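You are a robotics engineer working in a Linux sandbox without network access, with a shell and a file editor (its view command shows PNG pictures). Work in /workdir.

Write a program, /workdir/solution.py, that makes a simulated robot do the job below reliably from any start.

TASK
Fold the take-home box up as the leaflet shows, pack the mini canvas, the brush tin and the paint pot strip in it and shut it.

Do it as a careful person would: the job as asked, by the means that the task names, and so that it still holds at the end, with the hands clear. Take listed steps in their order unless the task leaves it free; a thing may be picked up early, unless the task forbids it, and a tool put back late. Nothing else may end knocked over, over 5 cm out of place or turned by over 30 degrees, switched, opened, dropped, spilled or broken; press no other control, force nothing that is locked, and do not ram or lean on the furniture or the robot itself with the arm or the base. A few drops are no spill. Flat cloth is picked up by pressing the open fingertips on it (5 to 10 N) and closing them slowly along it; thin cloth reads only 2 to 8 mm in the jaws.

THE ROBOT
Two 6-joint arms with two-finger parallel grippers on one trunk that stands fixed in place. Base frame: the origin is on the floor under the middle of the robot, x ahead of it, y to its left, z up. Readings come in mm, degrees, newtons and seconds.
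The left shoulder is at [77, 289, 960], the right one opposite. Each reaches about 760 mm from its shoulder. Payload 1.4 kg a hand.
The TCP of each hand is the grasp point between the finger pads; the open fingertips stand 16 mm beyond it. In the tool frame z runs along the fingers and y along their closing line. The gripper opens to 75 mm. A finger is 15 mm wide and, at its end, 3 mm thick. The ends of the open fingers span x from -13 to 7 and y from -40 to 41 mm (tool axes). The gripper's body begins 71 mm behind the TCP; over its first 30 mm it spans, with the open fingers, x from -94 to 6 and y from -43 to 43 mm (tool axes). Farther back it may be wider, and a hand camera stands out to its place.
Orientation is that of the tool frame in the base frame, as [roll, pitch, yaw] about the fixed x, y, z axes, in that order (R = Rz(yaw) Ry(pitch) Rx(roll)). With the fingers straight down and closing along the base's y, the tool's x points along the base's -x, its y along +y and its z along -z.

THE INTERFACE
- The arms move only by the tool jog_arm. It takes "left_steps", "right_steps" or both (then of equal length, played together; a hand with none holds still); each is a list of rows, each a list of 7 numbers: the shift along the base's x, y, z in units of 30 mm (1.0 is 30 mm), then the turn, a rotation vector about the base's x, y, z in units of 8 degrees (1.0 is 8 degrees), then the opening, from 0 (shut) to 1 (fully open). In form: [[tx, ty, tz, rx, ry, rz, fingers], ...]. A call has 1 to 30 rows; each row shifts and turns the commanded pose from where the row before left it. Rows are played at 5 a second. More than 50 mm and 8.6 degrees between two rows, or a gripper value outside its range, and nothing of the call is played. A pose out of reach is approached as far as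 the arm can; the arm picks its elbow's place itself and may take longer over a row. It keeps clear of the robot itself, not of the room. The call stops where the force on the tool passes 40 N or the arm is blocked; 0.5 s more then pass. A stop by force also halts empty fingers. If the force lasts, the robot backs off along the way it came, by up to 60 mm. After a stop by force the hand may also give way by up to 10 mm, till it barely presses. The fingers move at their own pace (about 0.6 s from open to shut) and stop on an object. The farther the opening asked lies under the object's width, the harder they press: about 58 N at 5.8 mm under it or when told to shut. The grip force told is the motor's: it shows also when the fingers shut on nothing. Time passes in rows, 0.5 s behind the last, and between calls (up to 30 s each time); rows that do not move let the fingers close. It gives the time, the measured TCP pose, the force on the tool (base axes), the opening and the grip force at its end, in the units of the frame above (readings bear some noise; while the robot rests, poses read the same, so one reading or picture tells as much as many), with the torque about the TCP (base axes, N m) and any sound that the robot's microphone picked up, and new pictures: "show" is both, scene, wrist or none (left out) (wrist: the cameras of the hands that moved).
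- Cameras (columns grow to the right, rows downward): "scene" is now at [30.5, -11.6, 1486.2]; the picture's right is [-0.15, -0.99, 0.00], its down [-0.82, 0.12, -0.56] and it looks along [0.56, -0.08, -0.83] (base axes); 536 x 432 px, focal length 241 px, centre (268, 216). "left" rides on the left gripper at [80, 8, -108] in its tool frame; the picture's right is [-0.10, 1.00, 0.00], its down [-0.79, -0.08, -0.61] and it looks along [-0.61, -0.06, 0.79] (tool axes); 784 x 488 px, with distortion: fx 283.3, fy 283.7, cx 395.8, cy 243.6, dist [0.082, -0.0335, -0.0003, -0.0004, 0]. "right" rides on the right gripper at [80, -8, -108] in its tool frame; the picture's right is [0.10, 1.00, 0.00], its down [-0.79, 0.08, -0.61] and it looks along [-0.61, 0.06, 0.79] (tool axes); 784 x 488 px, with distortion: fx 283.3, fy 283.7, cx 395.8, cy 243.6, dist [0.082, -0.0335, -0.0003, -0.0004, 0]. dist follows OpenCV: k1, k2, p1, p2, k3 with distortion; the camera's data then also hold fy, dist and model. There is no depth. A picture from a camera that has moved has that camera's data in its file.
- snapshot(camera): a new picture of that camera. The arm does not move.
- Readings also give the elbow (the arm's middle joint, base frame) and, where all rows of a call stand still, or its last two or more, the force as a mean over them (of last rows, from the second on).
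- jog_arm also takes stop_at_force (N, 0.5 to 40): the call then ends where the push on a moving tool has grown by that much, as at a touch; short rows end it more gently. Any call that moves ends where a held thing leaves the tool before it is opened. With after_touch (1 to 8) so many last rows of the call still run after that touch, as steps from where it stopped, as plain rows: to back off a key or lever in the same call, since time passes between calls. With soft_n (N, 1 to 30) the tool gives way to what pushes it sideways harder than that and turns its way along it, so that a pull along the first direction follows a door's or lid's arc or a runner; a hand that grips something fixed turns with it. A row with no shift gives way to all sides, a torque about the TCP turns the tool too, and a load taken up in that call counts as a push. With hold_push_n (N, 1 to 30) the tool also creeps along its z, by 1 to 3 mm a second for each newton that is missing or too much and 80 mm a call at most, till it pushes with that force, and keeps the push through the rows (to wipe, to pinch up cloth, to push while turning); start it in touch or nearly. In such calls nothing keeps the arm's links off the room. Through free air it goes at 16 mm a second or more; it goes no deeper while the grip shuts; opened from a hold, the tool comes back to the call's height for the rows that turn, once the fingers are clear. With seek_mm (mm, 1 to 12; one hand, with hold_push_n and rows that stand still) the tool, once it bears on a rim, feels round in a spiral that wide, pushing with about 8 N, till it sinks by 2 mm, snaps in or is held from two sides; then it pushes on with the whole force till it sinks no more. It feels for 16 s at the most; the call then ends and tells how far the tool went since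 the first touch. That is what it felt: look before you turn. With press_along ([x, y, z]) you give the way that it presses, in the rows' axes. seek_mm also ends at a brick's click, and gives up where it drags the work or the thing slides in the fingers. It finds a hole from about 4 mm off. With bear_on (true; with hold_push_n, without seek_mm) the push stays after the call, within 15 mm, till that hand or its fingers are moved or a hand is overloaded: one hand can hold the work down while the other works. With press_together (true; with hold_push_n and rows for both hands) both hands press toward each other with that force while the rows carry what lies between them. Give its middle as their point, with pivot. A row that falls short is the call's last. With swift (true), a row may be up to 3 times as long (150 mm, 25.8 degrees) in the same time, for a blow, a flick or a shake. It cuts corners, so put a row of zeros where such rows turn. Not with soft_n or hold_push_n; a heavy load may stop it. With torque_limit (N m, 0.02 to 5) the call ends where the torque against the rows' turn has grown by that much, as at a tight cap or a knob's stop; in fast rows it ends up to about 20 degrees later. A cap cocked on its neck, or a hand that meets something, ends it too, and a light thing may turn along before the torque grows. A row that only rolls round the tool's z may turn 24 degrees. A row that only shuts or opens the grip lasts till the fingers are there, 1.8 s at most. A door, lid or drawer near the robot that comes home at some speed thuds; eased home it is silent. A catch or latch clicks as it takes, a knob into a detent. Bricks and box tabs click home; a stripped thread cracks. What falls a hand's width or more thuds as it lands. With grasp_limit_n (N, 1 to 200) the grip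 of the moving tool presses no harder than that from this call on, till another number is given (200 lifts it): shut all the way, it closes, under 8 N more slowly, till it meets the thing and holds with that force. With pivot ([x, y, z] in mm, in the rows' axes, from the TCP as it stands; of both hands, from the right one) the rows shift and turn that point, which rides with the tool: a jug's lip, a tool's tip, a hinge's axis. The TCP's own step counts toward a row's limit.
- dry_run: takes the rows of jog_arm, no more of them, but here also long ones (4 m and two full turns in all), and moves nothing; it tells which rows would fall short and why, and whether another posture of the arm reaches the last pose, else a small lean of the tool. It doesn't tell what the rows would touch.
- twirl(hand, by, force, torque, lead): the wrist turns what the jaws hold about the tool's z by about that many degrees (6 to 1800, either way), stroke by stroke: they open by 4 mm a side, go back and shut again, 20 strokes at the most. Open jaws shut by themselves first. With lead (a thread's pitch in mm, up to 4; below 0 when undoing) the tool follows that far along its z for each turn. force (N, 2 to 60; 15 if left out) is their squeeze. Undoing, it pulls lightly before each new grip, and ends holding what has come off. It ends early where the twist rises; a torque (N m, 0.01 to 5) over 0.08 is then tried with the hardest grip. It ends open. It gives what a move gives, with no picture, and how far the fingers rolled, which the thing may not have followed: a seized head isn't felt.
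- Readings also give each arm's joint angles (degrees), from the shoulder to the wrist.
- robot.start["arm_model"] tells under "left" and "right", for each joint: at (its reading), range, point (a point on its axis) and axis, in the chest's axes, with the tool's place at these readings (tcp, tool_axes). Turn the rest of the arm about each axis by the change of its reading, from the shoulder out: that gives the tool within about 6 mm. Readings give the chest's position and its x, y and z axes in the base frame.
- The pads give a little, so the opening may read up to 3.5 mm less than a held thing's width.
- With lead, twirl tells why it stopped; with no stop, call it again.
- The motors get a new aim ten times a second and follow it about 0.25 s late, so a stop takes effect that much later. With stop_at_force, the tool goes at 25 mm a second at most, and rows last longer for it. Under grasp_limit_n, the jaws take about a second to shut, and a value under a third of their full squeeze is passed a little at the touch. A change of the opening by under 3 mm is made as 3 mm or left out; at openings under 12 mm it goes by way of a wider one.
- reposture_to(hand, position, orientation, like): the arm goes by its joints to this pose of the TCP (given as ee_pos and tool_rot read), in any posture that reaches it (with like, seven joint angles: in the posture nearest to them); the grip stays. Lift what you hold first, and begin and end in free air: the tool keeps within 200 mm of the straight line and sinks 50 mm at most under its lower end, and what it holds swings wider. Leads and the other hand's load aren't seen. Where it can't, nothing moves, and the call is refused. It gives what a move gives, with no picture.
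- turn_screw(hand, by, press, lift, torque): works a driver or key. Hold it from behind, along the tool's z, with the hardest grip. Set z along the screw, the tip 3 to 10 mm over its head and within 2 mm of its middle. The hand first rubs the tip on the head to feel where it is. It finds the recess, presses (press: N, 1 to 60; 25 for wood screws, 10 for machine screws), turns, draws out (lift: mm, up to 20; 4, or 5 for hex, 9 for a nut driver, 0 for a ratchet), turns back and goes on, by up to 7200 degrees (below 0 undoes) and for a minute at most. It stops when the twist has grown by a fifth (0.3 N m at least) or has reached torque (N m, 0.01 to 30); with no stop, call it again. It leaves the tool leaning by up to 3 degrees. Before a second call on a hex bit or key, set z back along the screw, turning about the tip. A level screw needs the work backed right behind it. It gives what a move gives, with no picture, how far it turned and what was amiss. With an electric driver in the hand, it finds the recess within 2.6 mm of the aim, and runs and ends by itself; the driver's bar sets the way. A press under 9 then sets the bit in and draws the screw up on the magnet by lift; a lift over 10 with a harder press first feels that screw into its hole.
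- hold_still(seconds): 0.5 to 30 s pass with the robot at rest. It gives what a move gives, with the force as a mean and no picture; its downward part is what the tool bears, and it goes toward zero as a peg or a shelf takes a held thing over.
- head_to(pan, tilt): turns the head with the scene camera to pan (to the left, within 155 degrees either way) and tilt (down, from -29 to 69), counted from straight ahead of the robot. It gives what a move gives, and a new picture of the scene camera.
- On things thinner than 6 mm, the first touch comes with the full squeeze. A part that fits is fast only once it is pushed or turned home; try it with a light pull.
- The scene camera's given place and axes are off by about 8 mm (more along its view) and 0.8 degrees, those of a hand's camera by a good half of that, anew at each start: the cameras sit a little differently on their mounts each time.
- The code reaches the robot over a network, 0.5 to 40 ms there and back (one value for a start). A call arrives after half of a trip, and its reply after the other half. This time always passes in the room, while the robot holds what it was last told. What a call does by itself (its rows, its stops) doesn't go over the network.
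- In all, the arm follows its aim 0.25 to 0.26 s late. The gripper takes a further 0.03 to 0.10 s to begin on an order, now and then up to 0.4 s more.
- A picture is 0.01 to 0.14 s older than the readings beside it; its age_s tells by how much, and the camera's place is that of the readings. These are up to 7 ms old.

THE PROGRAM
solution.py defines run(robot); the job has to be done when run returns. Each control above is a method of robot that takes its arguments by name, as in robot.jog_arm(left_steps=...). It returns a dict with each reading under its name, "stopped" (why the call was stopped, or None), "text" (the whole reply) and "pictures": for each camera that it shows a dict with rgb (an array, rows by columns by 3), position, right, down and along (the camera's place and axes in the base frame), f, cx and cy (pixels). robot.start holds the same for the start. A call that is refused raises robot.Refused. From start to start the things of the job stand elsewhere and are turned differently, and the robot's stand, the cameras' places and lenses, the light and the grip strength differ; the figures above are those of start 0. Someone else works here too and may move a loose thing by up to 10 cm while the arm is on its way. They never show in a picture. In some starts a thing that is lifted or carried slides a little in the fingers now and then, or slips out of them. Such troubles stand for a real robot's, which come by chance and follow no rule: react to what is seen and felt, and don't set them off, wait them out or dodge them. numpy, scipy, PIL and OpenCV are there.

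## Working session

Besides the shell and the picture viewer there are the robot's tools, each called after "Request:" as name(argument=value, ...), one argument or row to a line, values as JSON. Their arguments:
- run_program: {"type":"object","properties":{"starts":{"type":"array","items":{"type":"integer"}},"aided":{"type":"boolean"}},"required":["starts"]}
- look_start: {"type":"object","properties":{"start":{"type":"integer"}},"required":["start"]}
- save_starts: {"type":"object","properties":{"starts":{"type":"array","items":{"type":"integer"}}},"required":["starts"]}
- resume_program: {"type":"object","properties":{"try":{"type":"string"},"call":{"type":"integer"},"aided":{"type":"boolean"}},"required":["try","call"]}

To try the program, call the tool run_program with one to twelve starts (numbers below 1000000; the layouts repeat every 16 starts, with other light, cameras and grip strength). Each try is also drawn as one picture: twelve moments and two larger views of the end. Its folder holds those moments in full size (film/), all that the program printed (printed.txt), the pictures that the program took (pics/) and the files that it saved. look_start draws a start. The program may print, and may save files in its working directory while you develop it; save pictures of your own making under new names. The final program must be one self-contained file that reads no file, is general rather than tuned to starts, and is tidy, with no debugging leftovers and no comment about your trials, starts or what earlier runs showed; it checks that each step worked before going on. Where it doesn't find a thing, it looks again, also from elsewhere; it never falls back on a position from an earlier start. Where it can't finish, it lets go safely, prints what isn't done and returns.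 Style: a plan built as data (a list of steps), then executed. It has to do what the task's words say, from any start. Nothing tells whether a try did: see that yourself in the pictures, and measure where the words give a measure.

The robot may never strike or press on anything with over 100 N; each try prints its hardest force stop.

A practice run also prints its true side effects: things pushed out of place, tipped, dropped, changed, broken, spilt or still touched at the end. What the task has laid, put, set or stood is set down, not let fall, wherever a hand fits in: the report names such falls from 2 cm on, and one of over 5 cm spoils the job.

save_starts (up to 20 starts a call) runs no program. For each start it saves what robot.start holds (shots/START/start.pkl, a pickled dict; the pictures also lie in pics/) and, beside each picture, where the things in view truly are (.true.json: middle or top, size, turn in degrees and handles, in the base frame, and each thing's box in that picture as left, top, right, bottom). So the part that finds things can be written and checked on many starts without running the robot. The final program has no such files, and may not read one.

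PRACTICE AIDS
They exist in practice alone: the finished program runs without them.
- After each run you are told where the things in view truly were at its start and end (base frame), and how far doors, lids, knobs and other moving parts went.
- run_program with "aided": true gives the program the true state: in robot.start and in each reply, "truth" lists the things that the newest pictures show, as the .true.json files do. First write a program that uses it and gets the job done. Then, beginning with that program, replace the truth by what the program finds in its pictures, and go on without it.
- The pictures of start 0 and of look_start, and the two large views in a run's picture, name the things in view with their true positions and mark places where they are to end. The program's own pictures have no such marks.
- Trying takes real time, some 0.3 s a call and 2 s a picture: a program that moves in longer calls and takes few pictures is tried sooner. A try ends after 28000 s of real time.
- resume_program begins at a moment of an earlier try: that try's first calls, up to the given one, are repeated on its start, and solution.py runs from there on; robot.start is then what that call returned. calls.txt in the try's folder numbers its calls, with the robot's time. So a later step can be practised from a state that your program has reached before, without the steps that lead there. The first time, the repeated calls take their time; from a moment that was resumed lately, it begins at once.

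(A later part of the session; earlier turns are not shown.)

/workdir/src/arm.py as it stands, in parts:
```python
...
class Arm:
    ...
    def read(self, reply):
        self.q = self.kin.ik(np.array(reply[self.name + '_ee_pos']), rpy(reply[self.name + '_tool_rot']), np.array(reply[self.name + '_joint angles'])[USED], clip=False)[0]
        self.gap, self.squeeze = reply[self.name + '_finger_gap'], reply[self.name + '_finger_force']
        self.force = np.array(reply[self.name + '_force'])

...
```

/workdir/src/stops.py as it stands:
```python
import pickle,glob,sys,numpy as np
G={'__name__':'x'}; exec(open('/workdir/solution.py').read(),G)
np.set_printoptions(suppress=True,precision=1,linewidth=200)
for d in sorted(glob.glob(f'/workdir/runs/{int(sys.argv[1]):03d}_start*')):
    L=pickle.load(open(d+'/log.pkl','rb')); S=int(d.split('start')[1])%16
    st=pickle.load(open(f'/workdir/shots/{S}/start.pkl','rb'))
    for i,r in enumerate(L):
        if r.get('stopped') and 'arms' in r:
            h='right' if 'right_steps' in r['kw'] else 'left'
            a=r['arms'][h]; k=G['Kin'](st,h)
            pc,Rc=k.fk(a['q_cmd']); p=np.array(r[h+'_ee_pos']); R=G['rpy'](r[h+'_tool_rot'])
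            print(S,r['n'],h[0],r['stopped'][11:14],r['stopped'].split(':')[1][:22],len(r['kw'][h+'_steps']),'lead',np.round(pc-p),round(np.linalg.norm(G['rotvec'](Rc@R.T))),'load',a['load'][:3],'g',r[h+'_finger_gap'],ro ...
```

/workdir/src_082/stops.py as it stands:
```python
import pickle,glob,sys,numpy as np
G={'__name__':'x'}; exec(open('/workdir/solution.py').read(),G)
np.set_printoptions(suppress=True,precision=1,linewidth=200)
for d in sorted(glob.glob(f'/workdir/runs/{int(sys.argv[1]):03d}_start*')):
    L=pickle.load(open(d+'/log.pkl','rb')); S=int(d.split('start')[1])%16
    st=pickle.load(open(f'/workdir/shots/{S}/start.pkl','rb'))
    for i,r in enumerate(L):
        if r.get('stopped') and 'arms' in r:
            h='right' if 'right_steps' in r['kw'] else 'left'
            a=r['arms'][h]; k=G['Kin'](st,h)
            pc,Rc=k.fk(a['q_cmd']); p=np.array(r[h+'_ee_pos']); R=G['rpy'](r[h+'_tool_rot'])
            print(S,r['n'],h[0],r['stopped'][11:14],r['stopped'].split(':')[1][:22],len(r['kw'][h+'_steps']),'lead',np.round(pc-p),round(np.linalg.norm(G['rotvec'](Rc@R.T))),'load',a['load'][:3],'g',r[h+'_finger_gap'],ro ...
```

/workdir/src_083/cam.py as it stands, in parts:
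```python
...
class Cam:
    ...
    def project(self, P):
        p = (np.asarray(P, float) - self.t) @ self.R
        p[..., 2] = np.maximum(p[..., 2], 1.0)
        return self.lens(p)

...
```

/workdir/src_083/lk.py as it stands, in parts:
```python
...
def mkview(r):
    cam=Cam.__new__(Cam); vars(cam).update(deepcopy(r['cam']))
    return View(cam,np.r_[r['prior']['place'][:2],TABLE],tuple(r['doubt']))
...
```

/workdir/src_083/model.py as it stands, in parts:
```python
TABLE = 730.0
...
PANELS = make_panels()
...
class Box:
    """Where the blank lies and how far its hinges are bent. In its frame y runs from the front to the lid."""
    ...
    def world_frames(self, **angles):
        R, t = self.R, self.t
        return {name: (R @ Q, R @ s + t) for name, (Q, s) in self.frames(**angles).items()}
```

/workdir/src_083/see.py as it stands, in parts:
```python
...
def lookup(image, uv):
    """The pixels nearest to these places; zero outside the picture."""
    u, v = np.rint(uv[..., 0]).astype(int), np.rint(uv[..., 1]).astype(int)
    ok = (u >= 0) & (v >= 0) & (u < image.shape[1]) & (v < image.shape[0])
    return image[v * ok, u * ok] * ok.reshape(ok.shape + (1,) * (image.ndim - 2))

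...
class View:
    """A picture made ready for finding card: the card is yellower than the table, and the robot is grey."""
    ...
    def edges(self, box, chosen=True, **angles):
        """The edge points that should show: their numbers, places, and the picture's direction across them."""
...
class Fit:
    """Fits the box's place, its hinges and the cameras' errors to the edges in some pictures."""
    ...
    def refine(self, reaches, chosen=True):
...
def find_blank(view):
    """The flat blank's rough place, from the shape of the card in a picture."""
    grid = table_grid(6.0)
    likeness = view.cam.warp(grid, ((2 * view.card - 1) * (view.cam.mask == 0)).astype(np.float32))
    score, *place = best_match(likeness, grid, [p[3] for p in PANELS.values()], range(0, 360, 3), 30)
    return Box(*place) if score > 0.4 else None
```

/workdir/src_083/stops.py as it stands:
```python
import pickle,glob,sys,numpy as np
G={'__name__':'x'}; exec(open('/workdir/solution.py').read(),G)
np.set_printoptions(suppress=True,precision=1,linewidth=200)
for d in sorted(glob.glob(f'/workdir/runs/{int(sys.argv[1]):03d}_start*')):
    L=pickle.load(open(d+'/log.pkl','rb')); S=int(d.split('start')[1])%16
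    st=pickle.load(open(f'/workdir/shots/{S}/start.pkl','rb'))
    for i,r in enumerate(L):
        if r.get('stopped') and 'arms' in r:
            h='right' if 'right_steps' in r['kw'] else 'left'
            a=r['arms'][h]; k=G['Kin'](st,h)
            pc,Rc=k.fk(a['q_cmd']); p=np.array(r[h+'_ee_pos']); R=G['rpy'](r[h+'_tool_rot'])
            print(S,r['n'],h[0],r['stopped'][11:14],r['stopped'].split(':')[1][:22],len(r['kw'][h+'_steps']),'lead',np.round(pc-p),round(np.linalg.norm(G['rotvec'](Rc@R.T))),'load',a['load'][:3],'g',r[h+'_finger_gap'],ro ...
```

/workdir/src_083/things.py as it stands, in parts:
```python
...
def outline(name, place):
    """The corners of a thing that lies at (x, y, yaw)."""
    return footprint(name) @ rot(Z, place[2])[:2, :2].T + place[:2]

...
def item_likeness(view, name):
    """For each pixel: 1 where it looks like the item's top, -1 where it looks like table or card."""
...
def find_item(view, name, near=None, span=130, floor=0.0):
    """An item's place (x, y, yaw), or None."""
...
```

View /tmp/m.png

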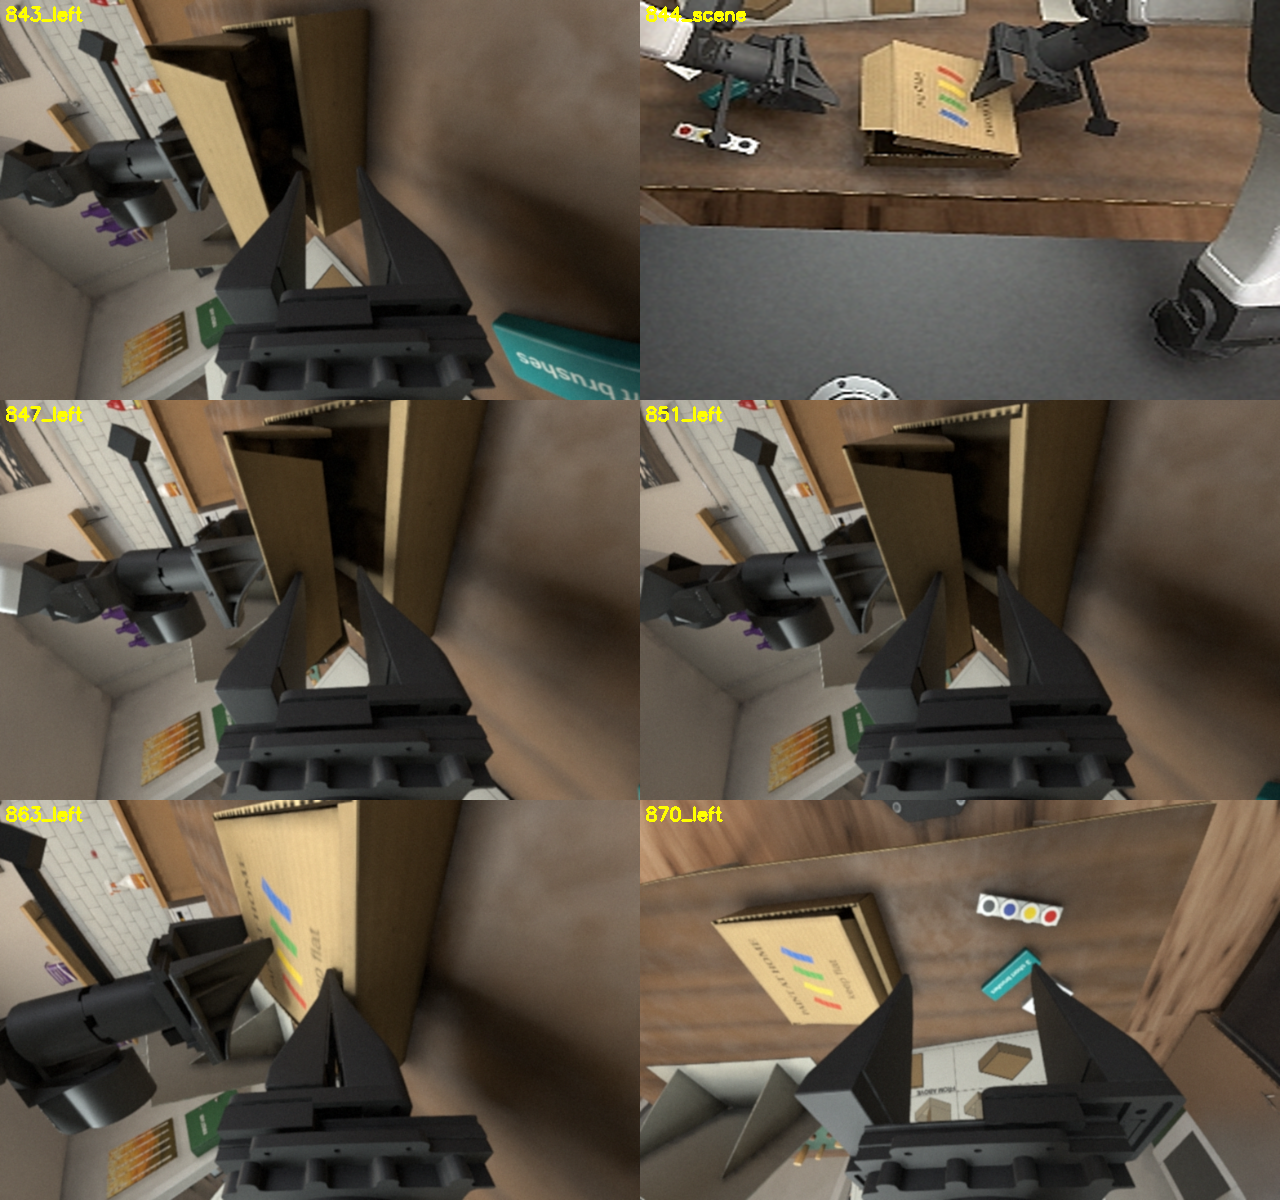

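```bash
cd /workdir/src; python3 st.py 84; python3 stops.py 84 | head -40; cat st.py; for s in 32 33 37 38 39; do awk -v s=$s '/^== /{step=$4" "$5" "$6} / landed /{b=$3} / tipped /{print s, step, b, $3}' ../runs/084_start$s/log.txt; done | awk '{k=$(NF-1); n[k]++; if($NF=="True") ok[k]++} END{for(k in n) print k, ok[k]+0"/"n[k]}' | sort -n
```

```text
#!/usr/bin/env python3
import sys,re,glob
for d in sorted(glob.glob(f'/workdir/runs/{int(sys.argv[1]):03d}_start*'),key=lambda d:int(d.split('start')[1])):
    L=[l for l in open(d+'/log.txt')]
    out=[];last=None;true={}
    for l in L:
        for k,v in re.findall(r' (\w+)=(-?\d+)(?= |$)',l.rstrip()): true[k]=v
        m=re.search(r'stroke (\w+) from (-?\d+)',l)
        if m:
            if m[1]!=last: out.append('\n  '+m[1]+':'); last=m[1]
            t=true.get(m[1],'0')
            out.append(m[2].replace('-0','0')+('' if abs(int(t)-int(m[2]))<6 else f'({t})'))
    print(d.split('start')[1],' '.join(out).replace('\n  ',' |'))
-3.2 3/3
-3 0/1
-2.5 9/12
-2 4/5
-1.5 6/9
-1 0/1
-0.5 4/11
0.5 0/1Traceback (most recent call last):
  File "/workdir/src/st.py", line 4, in <module>
    L=[l for l in open(d+'/log.txt')]
                  ~~~~^^^^^^^^^^^^^^
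FileNotFoundError: [Errno 2] No such file or directory: '/workdir/runs/084_start24/log.txt'
Traceback (most recent call last):
  File "/workdir/src/stops.py", line 5, in <module>
    L=pickle.load(open(d+'/log.pkl','rb')); S=int(d.split('start')[1])%16
                  ~~~~^^^^^^^^^^^^^^^^^^^
FileNotFoundError: [Errno 2] No such file or directory: '/workdir/runs/084_start24/log.pkl'
```

```bash
cd /workdir/src; for s in 32 33 37 38 39; do echo -n "$s: "; awk '/^== /{step=$4 $5} / landed /{b=$3} / tipped /{printf "%s%s(%s) ", (step!=last? "| " step " ":""), ($3=="True"?"+":"-"), b; last=step}' ../runs/084_start$s/log.txt; echo; done; grep -c TROUBLE ../runs/084_start*/log.txt; grep -h TROUBLE ../runs/084_start*/log.txt | cut -c1-120; head -40 ../runs/084_start30/log.txt | cut -c1-200; head -12 ../runs/084_start35/log.txt | cut -c1-200
```

```text
32: | t=6 +(-2.5) +(-1.5) +(-0.5) +(-2.5) -(-1.5) -(-2.5) -(-0.5) +(-3.2) 
33: | t=15 +(-2.5) +(-1.5) +(-0.5) +(-2.5) +(-1.5) -(-0.5) +(-2) 
37: | t=6 -(-0.5) +(-2) -(-2.5) -(-1) +(-3.2) +(-1.5) -(-0.5) -(-2) -(0.5) -(-3) +(-2.5) -(-1.5) -(-2.5) -(-0.5) +(-3.2) 
38: | t=6 +(-1.5) -(-0.5) +(-2) +(-2.5) -(-1.5) +(-2.5) +(-0.5) 
39: | t=7 +(-0.5) +(-2.5) +(-1.5) -(-0.5) +(-2) +(-2.5) 
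../runs/084_start30/log.txt:2
../runs/084_start32/log.txt:1
../runs/084_start33/log.txt:4
../runs/084_start35/log.txt:3
../runs/084_start37/log.txt:0
../runs/084_start38/log.txt:2
../runs/084_start39/log.txt:2
38 TROUBLE the left hand cannot reach [607.  17. 824.] None 
56 TROUBLE the left hand cannot reach [625.  65. 825.] None 
390 TROUBLE the box has moved 
5 TROUBLE the left hand does not see the blank 
48 TROUBLE the brush tin is not where it seems 
73 TROUBLE the brush tin is not where it seems 
962 TROUBLE the lid does not come down 
2 TROUBLE the blank does not look flat box=417,-124,731,177,0
3 TROUBLE the blank does not look flat 
4 TROUBLE the blank does not look flat 
862 TROUBLE the lid does not come down 
925 TROUBLE the lid does not come down 
683 TROUBLE the box is not where it was 
928 TROUBLE the lid does not come down 
== find the blank and the things to pack t=0
2 table 348.0 728.0 298.0 [241|99%] off=0.0,0.0,0.0  box=511,-311,731,167,0
== find the hands t=2
4 mount None was [  79.5    7.3 -107.3] 
5 aim [171|91%] l 1.7,0.4,2.6,-17.2,-36.2,4.8 
6 mount [  77.3   -6.2 -105.8] was [  79.8   -8.9 -109.1] 
7 aim [240|96%] r 1.9,-0.5,0.1,-4.6,-15.8,2.1 
== make room t=6
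10 sight mini canvas [-4.  8. -2.] 
10 carry left (0, 0, 0, 0) to [488. 190.  90.] at 490,89,88 true 490,84,738,90 
15 grip l 119,-383,6 e=-1,1,1/0,0,0 F=0,0,4 g=49.4/21 
21 down l 150,-481,7 e=4,0,1/0,-1,-0 F=1,-0,5 g=49.4/20 
26 sight mini canvas [-6.  3.  0.] 
26 left it at 482,193,90 true 482,186,738,91 
30 sight brush tin [4. 7. 0.] 
30 carry left (-15, 22, 8, 180) to [398. 210.  99.] at 613,21,49 true 606,17,738,49 
35 grip l -25,-347,18 e=-8,1,8/-0,2,0 F=5,-2,3 g=0.0/0 
38 TROUBLE the left hand cannot reach [607.  17. 824.] None 
42 look [240,201|96,100%] off=0.2,0.2,0.2  
45 sight brush tin [22. 42. 14.] 
48 sight brush tin [-4.  8.  0.] 
48 carry left (-30, -37, -8, 0) to [398. 210. 279.] at 631,71,63 true 629,57,738,64 
53 grip l -29,-398,19 e=-7,1,8/0,2,0 F=0,0,-1 g=0.0/10 
56 TROUBLE the left hand cannot reach [625.  65. 825.] None 
60 look [239,201|96,100%] off=0.2,0.2,0.2  
63 sight brush tin None 
   ! 72 stopped in row 5 (left hand): the force on the tool passed its limit a
73 sunk [15.] 
75 lag [-7.  5.] 
83 sight paint pot strip [ 9. 15.  1.] 
83 carry left (0, -30, 0, 0) to [408. 210.  88.] at 531,-53,-1 true 523,-66,739,179 
88 grip l 44,-254,7 e=0,2,-1/0,-0,-0 F=-0,1,0 g=23.6/26 
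94 down l 231,-484,7 e=4,-1,-1/0,-1,0 F=-0,1,5 g=23.6/27 
99 sight paint pot strip [-5.  0.  1.] 
99 left it at 403,210,89 true 407,204,739,89 
108 lag [ 7. -1.] 
109 lag [12. -5.] 
110 lag [12. -5.] 
Traceback (most recent call last):
  File "solution.py", line 2118, in dev
== find the blank and the things to pack t=0
2 TROUBLE the blank does not look flat box=417,-124,731,177,0
3 TROUBLE the blank does not look flat 
4 TROUBLE the blank does not look flat 
Traceback (most recent call last):
  File "solution.py", line 2118, in dev
    perform(job, step)
    ~~~~~~~^^^^^^^^^^^
  File "solution.py", line 1957, in perform
    raise Trouble(trouble)
<run_path>.Trouble: the blank does not look flat
FAILED find the blank and the things to pack: Trouble(Trouble('the blank does not look flat')) [] t=3
```

```bash
cd /workdir/src; sed -i "s/^for d in sorted(glob.glob(f'\/workdir\/runs\/{int(sys.argv\[1\]):03d}_start\*')/for d in sorted([g[:-8] for g in glob.glob(f'\/workdir\/runs\/{int(sys.argv[1]):03d}_start*\/log.txt')]/" st.py; python3 st.py 84; cat > tm.py <<'E'
import sys,re,glob
rows={}
for f in sorted(glob.glob(f'/workdir/runs/{int(sys.argv[1]):03d}_start*/log.txt'),key=lambda d:int(d.split('start')[1][:-8])):
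    s=f.split('start')[1][:-8]; T=open(f).read()
    m=re.findall(r'== (.*) t=(\d+)',T); end=re.findall(r'\] t=(\d+)',T)
    ts=[int(t) for _,t in m]+[int(end[-1]) if end else 0]
    for k,(n,_) in enumerate(m): rows.setdefault(n[:28],{})[s]=ts[k+1]-ts[k]
S=list(next(iter(rows.values())))
print(' '*28,*[f'{s:>4}' for s in S])
for n,r in rows.items(): print(f'{n:28}',*[f'{r.get(s,""):>4}' for s in S])
E
python3 tm.py 84; tail -25 ../runs/084_start30/log.txt | cut -c1-160; sed -n 3,40p ../runs/084_start33/log.txt | cut -c1-160; cat things.py
```

```text
30 
32  |sideF: 0  |sideN: 0 21 31  |flap: -1  |wingF: 1 75  |wingN: 0 15 30 75
33  |sideF: 0  |sideN: 0 13  |flap: -1 44(38)  |wingF: 7(0) 73  |wingN: 0 75
35 
37  |sideF: 0  |sideN: 0  |flap: -1  |wingF: 1 0 78  |wingN: 0 69
38  |sideF: 0  |sideN: 0 37  |flap: -1  |wingF: 1 72  |wingN: 0 68
39  |sideF: 0  |sideN: 0  |flap: -1  |wingF: 1 84  |wingN: 0 24 74
                               30   32   33   35   37   38   39
find the blank and the thing    2    2    3    3    3    3    3
find the hands                  4    4   12         3    3    4
make room                     225   99  125        58   30   62
lay the blank straight              58   35         0   64   37
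calibrate the left hand             21   21        18   21   21
calibrate the right hand            22   23        22   22   23
fold the far side up                80   50        63   50   78
fold the near side up              262  155       101  155   89
turn the near back ear in           64   71        68   65   49
turn the far back ear in            40   39        45   40   40
turn the far front ear in           73   35        36   35   36
turn the near front ear in          48   51        48   46   48
crease the wall top                113   87        82   86   85
fold the front wall up and r       104  134       143  138  287
fold the flap in                    61  110        46   48   48
fold the far wing up                85  100       152   96   82
fold the far wing in                37   39        37   38   37
fold the near wing up              264  135       130  115  137
fold the near wing in               38   35        71   37   68
keep the near back ear in            0    0         0    0    0
keep the far back ear in             0    0         0    0   72
bring the tub within reach o        19   21        32   34   48
pack the brush tin                   0    0         0    0    0
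pack the mini canvas                 0    0         0    0    0
pack the paint pot strip             0    0         0    0    0
fold the back wall up               62   66        57   58   60
shut the lid                         5  213       106  263  146
53 grip l -29,-398,19 e=-7,1,8/0,2,0 F=0,0,-1 g=0.0/10 
56 TROUBLE the left hand cannot reach [625.  65. 825.] None 
60 look [239,201|96,100%] off=0.2,0.2,0.2  
63 sight brush tin None 
   ! 72 stopped in row 5 (left hand): the force on the tool passed its limit a
73 sunk [15.] 
75 lag [-7.  5.] 
83 sight paint pot strip [ 9. 15.  1.] 
83 carry left (0, -30, 0, 0) to [408. 210.  88.] at 531,-53,-1 true 523,-66,739,179 
88 grip l 44,-254,7 e=0,2,-1/0,-0,-0 F=-0,1,0 g=23.6/26 
94 down l 231,-484,7 e=4,-1,-1/0,-1,0 F=-0,1,5 g=23.6/27 
99 sight paint pot strip [-5.  0.  1.] 
99 left it at 403,210,89 true 407,204,739,89 
108 lag [ 7. -1.] 
109 lag [12. -5.] 
110 lag [12. -5.] 
Traceback (most recent call last):
  File "solution.py", line 2118, in dev
    perform(job, step)
    ~~~~~~~^^^^^^^^^^^
  File "solution.py", line 1957, in perform
    raise Trouble(trouble)
<run_path>.Trouble: the left hand cannot reach [625.  65. 825.] None
FAILED make room: Trouble(Trouble('the left hand cannot reach [625.  65. 825.] None')) [] t=231
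real 23:37:43 - 23:43:12
== find the hands t=3
4 mount [  81.5   13.2 -116.3] was [  80.1    8.2 -106.9] 
5 poor aim [103|42%] l -0.6,-1.7,0.8,-11.4,-7.1,-18.2 
5 TROUBLE the left hand does not see the blank 
8 unexplained flap -0 
8 unexplained wingN 0 
8 poor 30 [44,204|16,99%] off=0.1,0.2,0.0 flap:31/0 
8 unexplained flap 0 
8 unexplained wingN 0 
8 poor 120 [44,205|16,100%] off=0.1,0.2,0.0 flap:27/0 
12 unexplained lid -0 
12 unexplained bearF -0 
12 unexplained wingF 0 
12 look [231,34,209|92,13,98%] off=-0.4,0.2,0.3 bearF:7/0 wingF:9/0 
13 mount [  81.4   13.1 -116.3] was [  81.5   13.2 -116.3] 
14 aim [242|99%] l 0.2,0.9,0.5,0.9,-0.5,1.1 
15 mount [  74.1   -1.4 -102.1] was [  80.4   -6.8 -109.1] 
16 aim [247|97%] r 0.5,-2.8,1.3,-17.8,-3.4,1.5 
== make room t=15
19 sight paint pot strip [1. 6. 1.] 
19 carry left (0, 0, 0, 0) to [442. 160.  13.] at 441,63,39 true 434,66,739,40 
24 grip l 21,-331,7 e=0,1,2/-0,-0,-0 F=3,-2,1 g=23.2/22 
29 down l 13,-429,7 e=1,0,2/-0,-0,-0 F=1,-1,6 g=23.2/21 
34 sight paint pot strip [ 0. -1. -1.] 
34 left it at 442,159,12 true 436,159,739,12 
37 sight brush tin [48. -3.  0.] 
41 sight brush tin [-45.   1.  -1.] 
45 sight brush tin [-34.   5.   2.] 
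48 sight brush tin [29. -4. -2.] 
48 TROUBLE the brush tin is not where it seems 
54 look [282,221|97,100%] off=-0.1,0.2,-0.0 bearF:7/0 wingF:10/0 
57 sight brush tin [60.  2.  1.] 
61 sight brush tin None 
67 sight brush tin [36.  0.  0.] 
70 sight brush tin None 
73 TROUBLE the brush tin is not where it seems 
76 look [282,215|97,100%] off=-0.2,0.2,-0.0 bearF:7/0 wingF:8/0 
79 sight brush tin [2. 2. 0.] 
ITEMS = {'mini canvas': (70.0, 50.0, 16.0), 'brush tin': (100.0, 36.0, 16.0), 'paint pot strip': (112.0, 26.0, 18.0)}

def footprint(name):
    return np.array([(-1, -1), (1, -1), (1, 1), (-1, 1)]) * ITEMS[name][:2] / 2

def outline(name, place):
    """The corners of a thing that lies at (x, y, yaw)."""
    return footprint(name) @ rot(Z, place[2])[:2, :2].T + place[:2]

def apart(many, one):
    """How far each of many like rectangles lies from another one."""
    axes = np.array([unit(r[i] - r[i + 1]) * s for r in (many[0], one) for i in (0, 1) for s in (1, -1)]).T
    return ((many @ axes).min(1) - (one @ axes).max(0)).max(1)

def item_likeness(view, name):
    """For each pixel: 1 where it looks like the item's top, -1 where it looks like table or card."""
    red, yellow = view.red, view.yellow
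    light = blurred(view.cam.rgb.min(2), 0.5 * view.fine)
    plain = (view.warmth < 0.17) & (np.abs(red) < 0.2) & (yellow > -0.2)
    white = np.clip((light / np.percentile(light[view.cam.mask == 0], 97) - 0.55) / 0.3, 0, 1) * plain
    teal = np.clip(-red / 0.3 - 0.3, 0, 1) * (yellow > -0.3) * blurred(view.cam.rgb[..., 1], 0.5 * view.fine)
    teal = np.minimum(teal / max(60, np.percentile(teal[teal > 20], 70) if (teal > 20).any() else 0), 1)
    if name == 'brush tin':
        score = 2 * np.maximum(teal, 0.5 * white) - 1
    elif name == 'mini canvas':
        score = 1.5 * white + 0.5 * plain - 1
    else:
        paint = (red > 0.45) | (yellow > 0.75) | (yellow < -0.2)
        score = np.maximum(1.2 * white + 0.8 * plain, 2 * paint) - 1
    return (score * (view.cam.mask == 0)).astype(np.float32)

def find_item(view, name, near=None, span=130, floor=0.0):
    """An item's place (x, y, yaw), or None."""
    likeness, height = item_likeness(view, name), ITEMS[name][2] + floor
    low, high = ((170, -450), (750, 520)) if near is None else (near[:2] - span - 70, near[:2] + span + 70)
    grid = table_grid(3.0, height, low, high)
    score, *place = best_match(view.cam.warp(grid, blurred(likeness, 1.2 / view.pixel)), grid, [footprint(name)], range(0, 180, 6), 9)
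    if score < 0.55:
        return None
    grid = table_grid(1.0, height, np.array(place[:2]) - 80, np.array(place[:2]) + 80)
    return np.array(best_match(view.cam.warp(grid, likeness), grid, [footprint(name)], place[2] + np.arange(-6, 6.1, 1), 5)[1:])

def line_steps(values, seen, band):
    """For each row of a map, the greatest change in its values across a nearly level line through that row."""
    rows, cols = np.indices(seen.shape).astype(np.float32)
    both = np.dstack([values * seen[..., None], seen]).astype(np.float32)
    steps = []
    for slope in np.arange(-0.1, 0.101, 0.01):
        sheared = cv2.remap(both, cols, rows + np.float32(slope) * (cols - seen.shape[1] / 2), cv2.INTER_LINEAR)
        bands = cv2.blur(sheared, (1, band), anchor=(0, 0))
        weight = bands[band:, :, -1:] * bands[:-band, :, -1:]
        level = bands[..., :-1] / (bands[..., -1:] + 1e-6)
        steps.append(np.linalg.norm(((level[band:] - level[:-band]) * weight).sum(1) / (weight.sum(1) + 10), axis=1))
    return np.pad(np.max(steps, 0), (band, 0))

def first_line(steps, least, within=1):
    """The first row at which the steps peak above the least (or a better one soon after), or else the last row."""
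    peaks = np.nonzero((steps > least) & (steps >= np.roll(steps, -1)))[0]
    return peaks[0] + steps[peaks[0]:peaks[0] + within].argmax() if len(peaks) else len(steps) - 1

def find_table(view, box, items):
    """The free part of the table: x of its near edge, x of the things that stand at its back, y of its left end."""
    grid, spots = table_grid(4.0), np.array(list(items.values()))
    x, y = grid[:, 0, 0], grid[0, :, 1]
    layers = (view.warmth, np.log(view.cam.rgb[..., 1] + 8.0), view.card, view.cam.mask)
    warmth, light, card, hidden = (view.cam.warp(grid, a.astype(np.float32)) for a in layers)
    covered = (card > 0.5) | (hidden > 0) | (np.linalg.norm(grid[..., None, :2] - spots[:, :2], axis=-1).min(-1) < 60)
    seen = 1 - grown(covered, 2)
    rows, cols = x < spots[:, 0].min(), (y > box.place[1] - 250) & (y < spots[:, 1].max() + 40)
    near = x[rows][::-1][first_line(line_steps(warmth[rows][::-1, cols, None], seen[rows][::-1, cols], 4), 0.1, 9)]
    rows, cols = (x > near + 20) & (x < near + 300), y > spots[:, 1].max()
    looks = np.dstack([1.5 * warmth, light])[rows][:, cols].transpose(1, 0, 2)
    end = y[cols][first_line(line_steps(looks, seen[rows][:, cols].T, 3), 0.065)]
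    standing = cv2.erode(((warmth < 0.15) & ~covered & (grid[..., 0] > near + 240)).astype(np.uint8), np.ones((9, 17), np.uint8))
    standing = standing[:, (y > box.place[1] - 300) & (y < box.place[1] + 350)].sum(1) > 5
    return near, x[standing.argmax()] - 16 if standing.any() else x[-1], end
```

View /workdir/runs/084_start35/pics/002_scene.png

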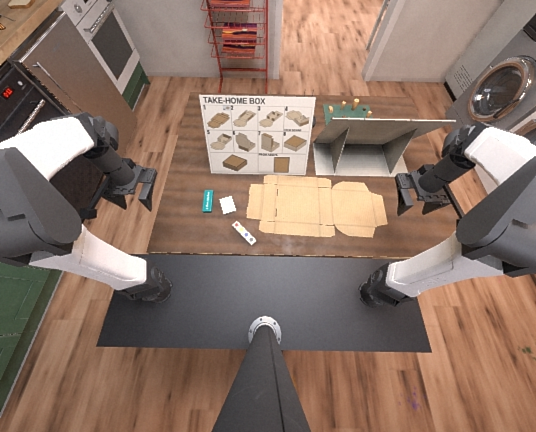

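```bash
cd /workdir/src; cat lk.py; cat > /tmp/a.py <<'E'
exec(open('lk.py').read())
import pickle
L=pickle.load(open('/workdir/runs/084_start35/looks.pkl','rb'))
e=L[0]
cam=Cam.__new__(Cam); vars(cam).update(e['cam'])
v=View(cam,np.array([450,-100,TABLE]),(0.5,10.))
b=find_blank(v); print(b.place)
f=Fit(b,[v]); f.refine((12,8,5,3,3)); print(b.place,f.hits,f.share,f.moved[-6:])
i,P,ac=v.edges(b)
im=cv2.resize(cam.rgb[150:270,190:420,::-1],None,fx=5,fy=5,interpolation=cv2.INTER_NEAREST)
for u in cam.project(P): cv2.circle(im,tuple(np.int32((u-[190,150]+.5)*5)),1,(0,0,255),-1)
c=cv2.resize(np.dstack([v.card,v.free,np.linalg.norm(v.grain,axis=2)])[150:270,190:420]*255,None,fx=5,fy=5,interpolation=cv2.INTER_NEAREST).astype(np.uint8)
cv2.imwrite('/tmp/m.png',np.vstack([im,c]))
print(cam.rgb[200,290],cam.rgb[245,330],cam.rgb[245,290],cam.rgb[200,395],v.red[[200,245,245,200],[290,330,290,395]]*100,v.yellow[[200,245,245,200],[290,330,290,395]]*100)
E
python3 /tmp/a.py
```

```text
exec(open('head.py').read()); exec(open('load.py').read())
for f in ('const','job1'): exec(compile(open(f+'.py').read(),f+'.py','exec'))
def mkview(r):
    cam=Cam.__new__(Cam); vars(cam).update(deepcopy(r['cam']))
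    return View(cam,np.r_[r['prior']['place'][:2],TABLE],tuple(r['doubt']))
def cases(run,s):
    L=pickle.load(open(rundir(run,s)+'/looks.pkl','rb')); out=[]
    for i,r in enumerate(L):
        if r['kind']=='look':
            vs=L[i+1:i+2+len(r['hands'])]
            nxt=next((v for v in L[i+2+len(r['hands']):i+4+len(r['hands'])] if v['kind']=='view' and v['name']!='scene'),None)
            if nxt is not None and (max(abs(nxt['truth'][k]-vs[-1]['truth'][k]) for k in vs[-1]['truth'])>2 or np.abs(np.array(nxt['tbox']['centre'])-vs[-1]['tbox']['centre']).max()>1): nxt=None
            out.append(dict(id=(run,s,vs[-1]['n']),views=vs,next=nxt,k=r['k'],prior=vs[0]['prior'],truth=vs[-1]['truth'],tbox=vs[-1]['tbox'],offset=vs[-1]['offset']))
    return out
def worker(c):
    w=Worker(type('R',(),dict(clicks=0))); w.box=Box(*c['prior']['place'],c['prior']['angle']); w.tell=lambda *a,**k: None
    return w
def errs(c,box,lim=6): return {k:(round(box.angle[k]),round(v)) for k,v in c['truth'].items() if abs(box.angle[k]-v)>lim}
[ 424. -114.  177.]
[ 424.6 -113.9  176.5] [181] [0.6] [-0.2 -0.3  0.  -0.1 -0.  -6.1]
[255 225 175] [150 121 105] [172 148 138] [146 110  91] [ 6.7 15.6  9.1 21.1] [25.3 14.2  7.9 18.8]
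```

View /tmp/m.png

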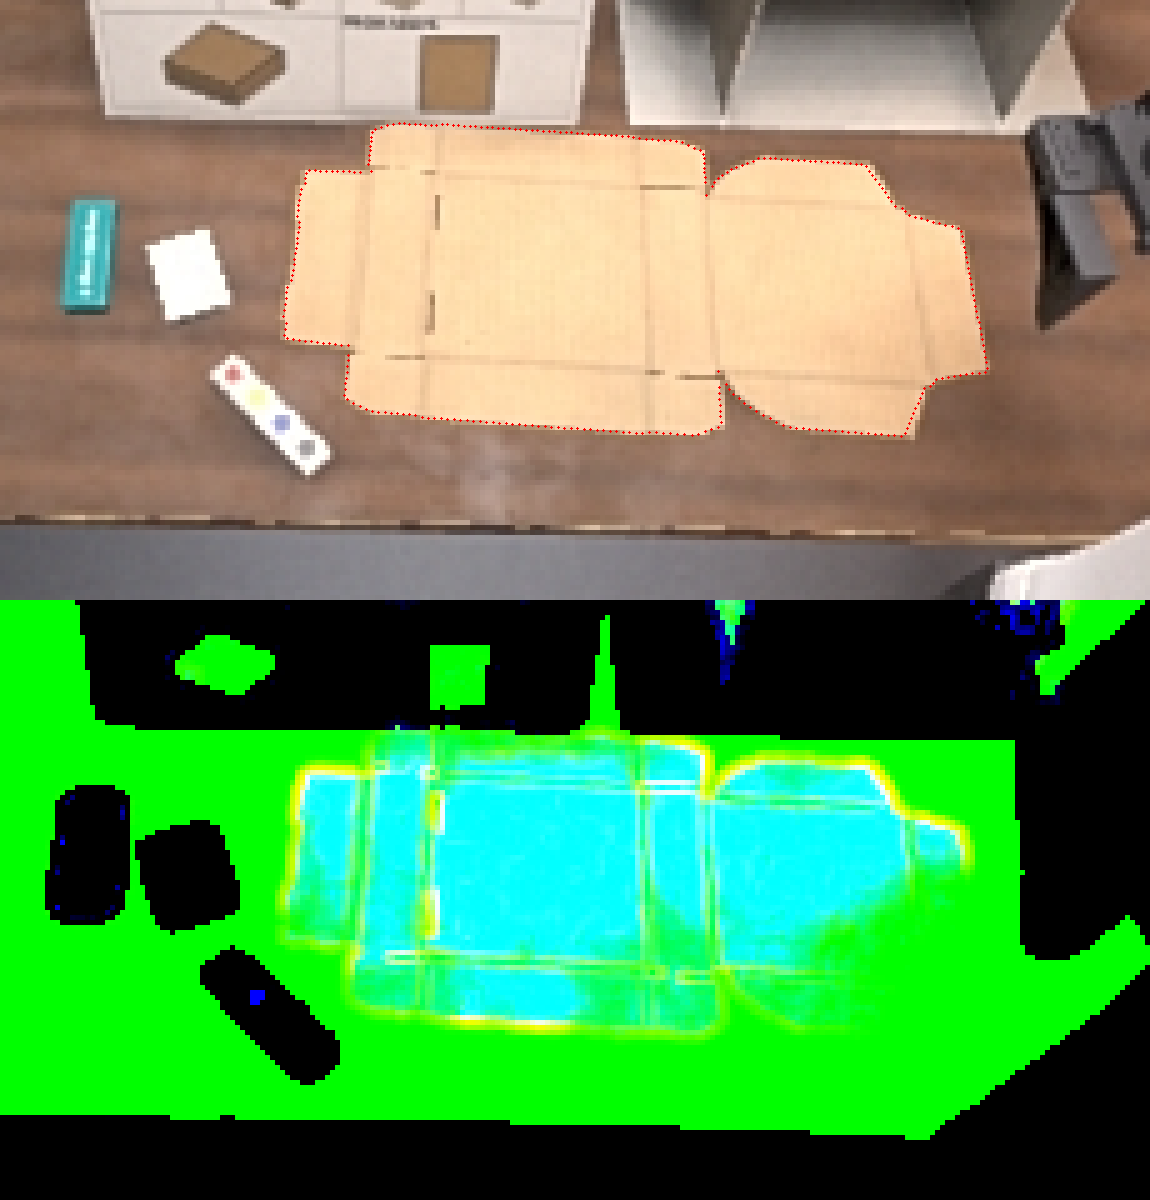

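```bash
cd /workdir/src; cat > /tmp/a.py <<'E'
exec(open('lk.py').read())
import pickle,glob
rows=[]
for f in sorted(glob.glob('/workdir/runs/08[234]_start*/looks.pkl')):
    L=[e for e in pickle.load(open(f,'rb')) if e['kind']=='view']
    sc=[e for e in L if e['name']=='scene']; ha=[e for e in L if e['name']!='scene']
    for e in sc[:1]+sc[3::14]+ha[:2]+ha[8::25]:
        if not e['tbox']: continue
        cam=Cam.__new__(Cam); vars(cam).update(e['cam'])
        near=np.array([450,-100,TABLE]) if e['prior'] is None else np.r_[e['prior']['place'][:2],TABLE]
        v=View(cam,near,(0.5,10.))
        hue=0.6*v.yellow-v.red
        b=Box(*(e['prior']['place'] if e['prior'] else [*e['tbox']['centre'][:2],e['tbox']['yaw']]),e['truth'])
        m=np.zeros(hue.shape,np.uint8)
        for n,(R,t) in b.world_frames().items():
            P=np.c_[np.array(PANELS[n][3]),np.zeros(len(PANELS[n][3]))]@R.T+t
            if ((P-cam.t)@cam.R[:,2]).min()>20: cv2.fillPoly(m,[np.clip(cam.project(P),-3000,3000).astype(np.int32)],1)
        k=np.ones((5*v.fine**2,)*2,np.uint8); ok=(v.warmth>0.2)&(cam.mask==0)
        card=hue[(cv2.erode(m,k)>0)&ok]; m1=cv2.dilate(m,k); tab=hue[(cv2.dilate(m1,k,iterations=3)>m1)&ok]
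        around = cam.project(near + np.mgrid[-150:151:10, -300:301:10, 0:1].reshape(3, -1).T)
        hues = lookup(hue, around)[lookup(v.warmth * (cam.mask == 0), around) > 0.2]
        if len(card)<50 or len(tab)<50 or len(hues)<21: continue
        rows.append((f.split('/')[3],e['name'],e['n'],np.percentile(card,[5,25,50]),np.percentile(tab,[50,80]),np.percentile(hues,[5,10,20,30,75,90])))
pickle.dump(rows,open('/tmp/hue.pkl','wb'))
C=np.array([r[3] for r in rows]);T=np.array([r[4] for r in rows]);H=np.array([r[5] for r in rows]);S=np.array([r[1]=='scene' for r in rows])
for nm,t in dict(now=np.minimum(H[:,3],H[:,5]-.11),p20=np.minimum(H[:,2],H[:,5]-.11),p10=np.minimum(H[:,1],H[:,5]-.11),p20_75=np.minimum(H[:,2],H[:,4]-.09),p10p=np.minimum(H[:,1]+.01,H[:,5]-.11),p5p=np.minimum(H[:,0]+.02,H[:,5]-.11)).items():
    for s in (S,~S):
        print(nm,s.sum(),'card25-t',np.round(100*np.percentile((C[:,1]-t)[s],[0,2,10,50])),'card5-t',np.round(100*np.percentile((C[:,0]-t)[s],[2,10,50])),'tab50-t',np.round(100*np.percentile((T[:,0]-t)[s],[0,50,90,98,100])),'tab80-t',np.round(100*np.percentile((T[:,1]-t)[s],[50,90,98])))
E
OMP_NUM_THREADS=1 python3 /tmp/a.py
```

```text
now 121 card25-t [4. 6. 8. 9.] card5-t [-1.  4.  8.] tab50-t [-5. -1.  1.  8.  9.] tab80-t [ 1.  4. 10.]
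now 180 card25-t [1. 4. 7. 9.] card5-t [-1.  4.  8.] tab50-t [-8. -1.  1.  9. 11.] tab80-t [ 1.  6. 11.]
p20 121 card25-t [ 5.  7.  8. 10.] card5-t [-0.  5.  8.] tab50-t [-3. -0.  1.  8.  9.] tab80-t [ 1.  4. 10.]
p20 180 card25-t [1. 5. 8. 9.] card5-t [-1.  5.  8.] tab50-t [-8. -1.  1.  9. 11.] tab80-t [ 1.  6. 11.]
p10 121 card25-t [ 5.  7.  9. 10.] card5-t [1. 5. 9.] tab50-t [-1.  1.  4.  8.  9.] tab80-t [ 2.  7. 10.]
p10 180 card25-t [ 2.  6.  9. 10.] card5-t [0. 6. 9.] tab50-t [-7.  0.  1.  9. 12.] tab80-t [ 1.  7. 11.]
p20_75 121 card25-t [4. 7. 8. 9.] card5-t [-0.  5.  7.] tab50-t [-3. -0.  1.  8.  9.] tab80-t [ 1.  4. 10.]
p20_75 180 card25-t [2. 5. 7. 9.] card5-t [-2.  4.  7.] tab50-t [-8. -1.  0.  8. 11.] tab80-t [ 0.  6. 10.]
p10p 121 card25-t [ 5.  6.  8. 10.] card5-t [0. 4. 8.] tab50-t [-2.  0.  3.  8.  9.] tab80-t [ 2.  6. 10.]
p10p 180 card25-t [1. 6. 8. 9.] card5-t [-1.  5.  8.] tab50-t [-8. -1.  1.  9. 11.] tab80-t [ 1.  6. 11.]
p5p 121 card25-t [ 5.  6.  8. 10.] card5-t [2. 4. 8.] tab50-t [-2.  1.  4.  8.  9.] tab80-t [ 2.  6. 10.]
p5p 180 card25-t [1. 7. 8. 9.] card5-t [-0.  5.  8.] tab50-t [-3. -1.  1.  9. 11.] tab80-t [ 1.  6. 11.]
```

```bash
cd /workdir/src; cat > /tmp/a.py <<'E'
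import pickle,numpy as np
L=pickle.load(open('/workdir/runs/084_start30/log.pkl','rb'))
last=None
for e in L:
    t=[x for x in e.get('truth') or [] if x['name']=='brush tin']
    s=f"{np.round(t[0]['centre'])} {t[0]['yaw']%180:.0f} tilt {t[0].get('tilt')}" if t else ''
    if e['n']>=27 and not 78<e['n']<100: print(e['n'],e['call'][:4],np.round(e['left_ee_pos']),np.round(e['left_joint angles'])[[0,1,3,4,5,6]],np.round(e['left_force']),e['left_finger_gap'],s if s!=last else '')
    last=s or last
E
python3 /tmp/a.py | cut -c1-150 | awk 'NR<12 || NR>32'; cat ../runs/084_start30/printed.txt | tail -5 | cut -c1-300
```

```text
27 jog_ [488. 181. 861.] [10. 37. 83. 57. 89. 99.] [-0.  0. -2.] 75.0 
28 jog_ [590.  24. 824.] [ 36.  73.  31.  60. 105. -98.] [-1.  1.  0.] 75.0 
29 jog_ [593.  -5. 823.] [  38.   76.   27.   61.  106. -112.] [-5.  4. -0.] 75.0 
FAILED make room: Trouble(Trouble('the left hand cannot reach [625.  65. 825.] None')) [] t=231Traceback (most recent call last):
  File "/tmp/a.py", line 7, in <module>
    if e['n']>=27 and not 78<e['n']<100: print(e['n'],e['call'][:4],np.round(e['left_ee_pos']),np.round(e['left_joint angles'])[[0,1,3,4,5,6]],np.round(e['left_force']),e['left_finger_gap'],s if s!=last else '')
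                                                                             ~^^^^^^^^^^^^^^^
KeyError: 'left_ee_pos'
```

View /workdir/runs/084_start30/film.png

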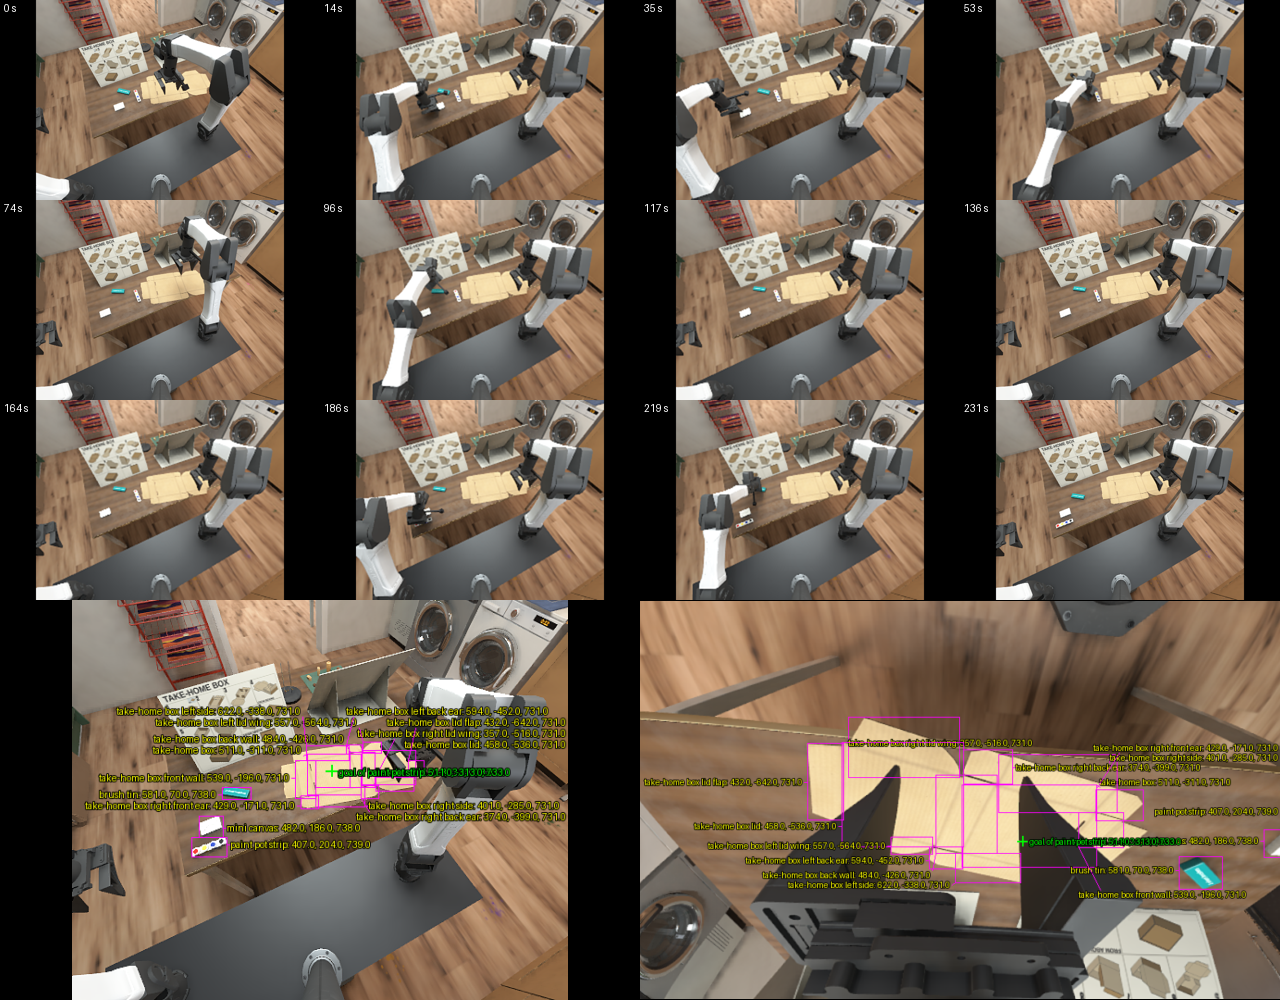

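```bash
cd /workdir/src; cat > /tmp/a.py <<'E'
exec(open('lk.py').read())
import pickle
L=[e for e in pickle.load(open('/workdir/runs/084_start33/looks.pkl','rb')) if e['kind']=='view' and e['n'] in (37,41,45,48,57,61)]
ims=[]
for e in L:
    v=mkview(e); lk=item_likeness(v,'brush tin')
    im=v.cam.rgb[...,::-1].copy(); f=find_item(v,'brush tin',np.array([480,120,0]))
    print(e['n'],f)
    if f is not None: cv2.polylines(im,[np.int32(v.cam.project(np.c_[outline('brush tin',f),[746]*4]))],True,(0,0,255),2)
    ims.append(np.hstack([cv2.resize(x,None,fx=.42,fy=.42) for x in (im,np.dstack([np.uint8(127+127*np.clip(lk,-1,1))]*3))]))
cv2.imwrite('/tmp/m.png',np.vstack([np.hstack(ims[i:i+2]) for i in (0,2,4)]))
E
python3 /tmp/a.py; sed -n 41,48p ../runs/084_start33/log.txt
```

```text
37 [627.  16.  20.]
41 [583.  17.  19.]
45 [549.  22.  21.]
48 [578.  18.  19.]
57 [603.   8.  17.]
61 None
79 carry left (0, -30, 0, 0) to [582. 170.  20.] at 582,20,20 true 569,20,738,20 
84 grip l -118,-276,11 e=-2,3,3/0,1,-0 F=3,-2,2 g=35.0/22 
90 down l -129,-428,12 e=-1,0,4/-0,0,-0 F=-0,0,7 g=35.0/23 
95 sight brush tin [-4. -1. -1.] 
95 left it at 578,169,19 true 571,165,738,19 
CKPT 3 95 == lay the blank straight t=140
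99 aim [101|100%] r -0.2,0.4,-0.1,2.9,0.7,1.4 
110 look [264,220|95,99%] off=-0.5,0.8,0.3 bearF:7/0 wingF:9/0 box=389,-193,731,187,0
```

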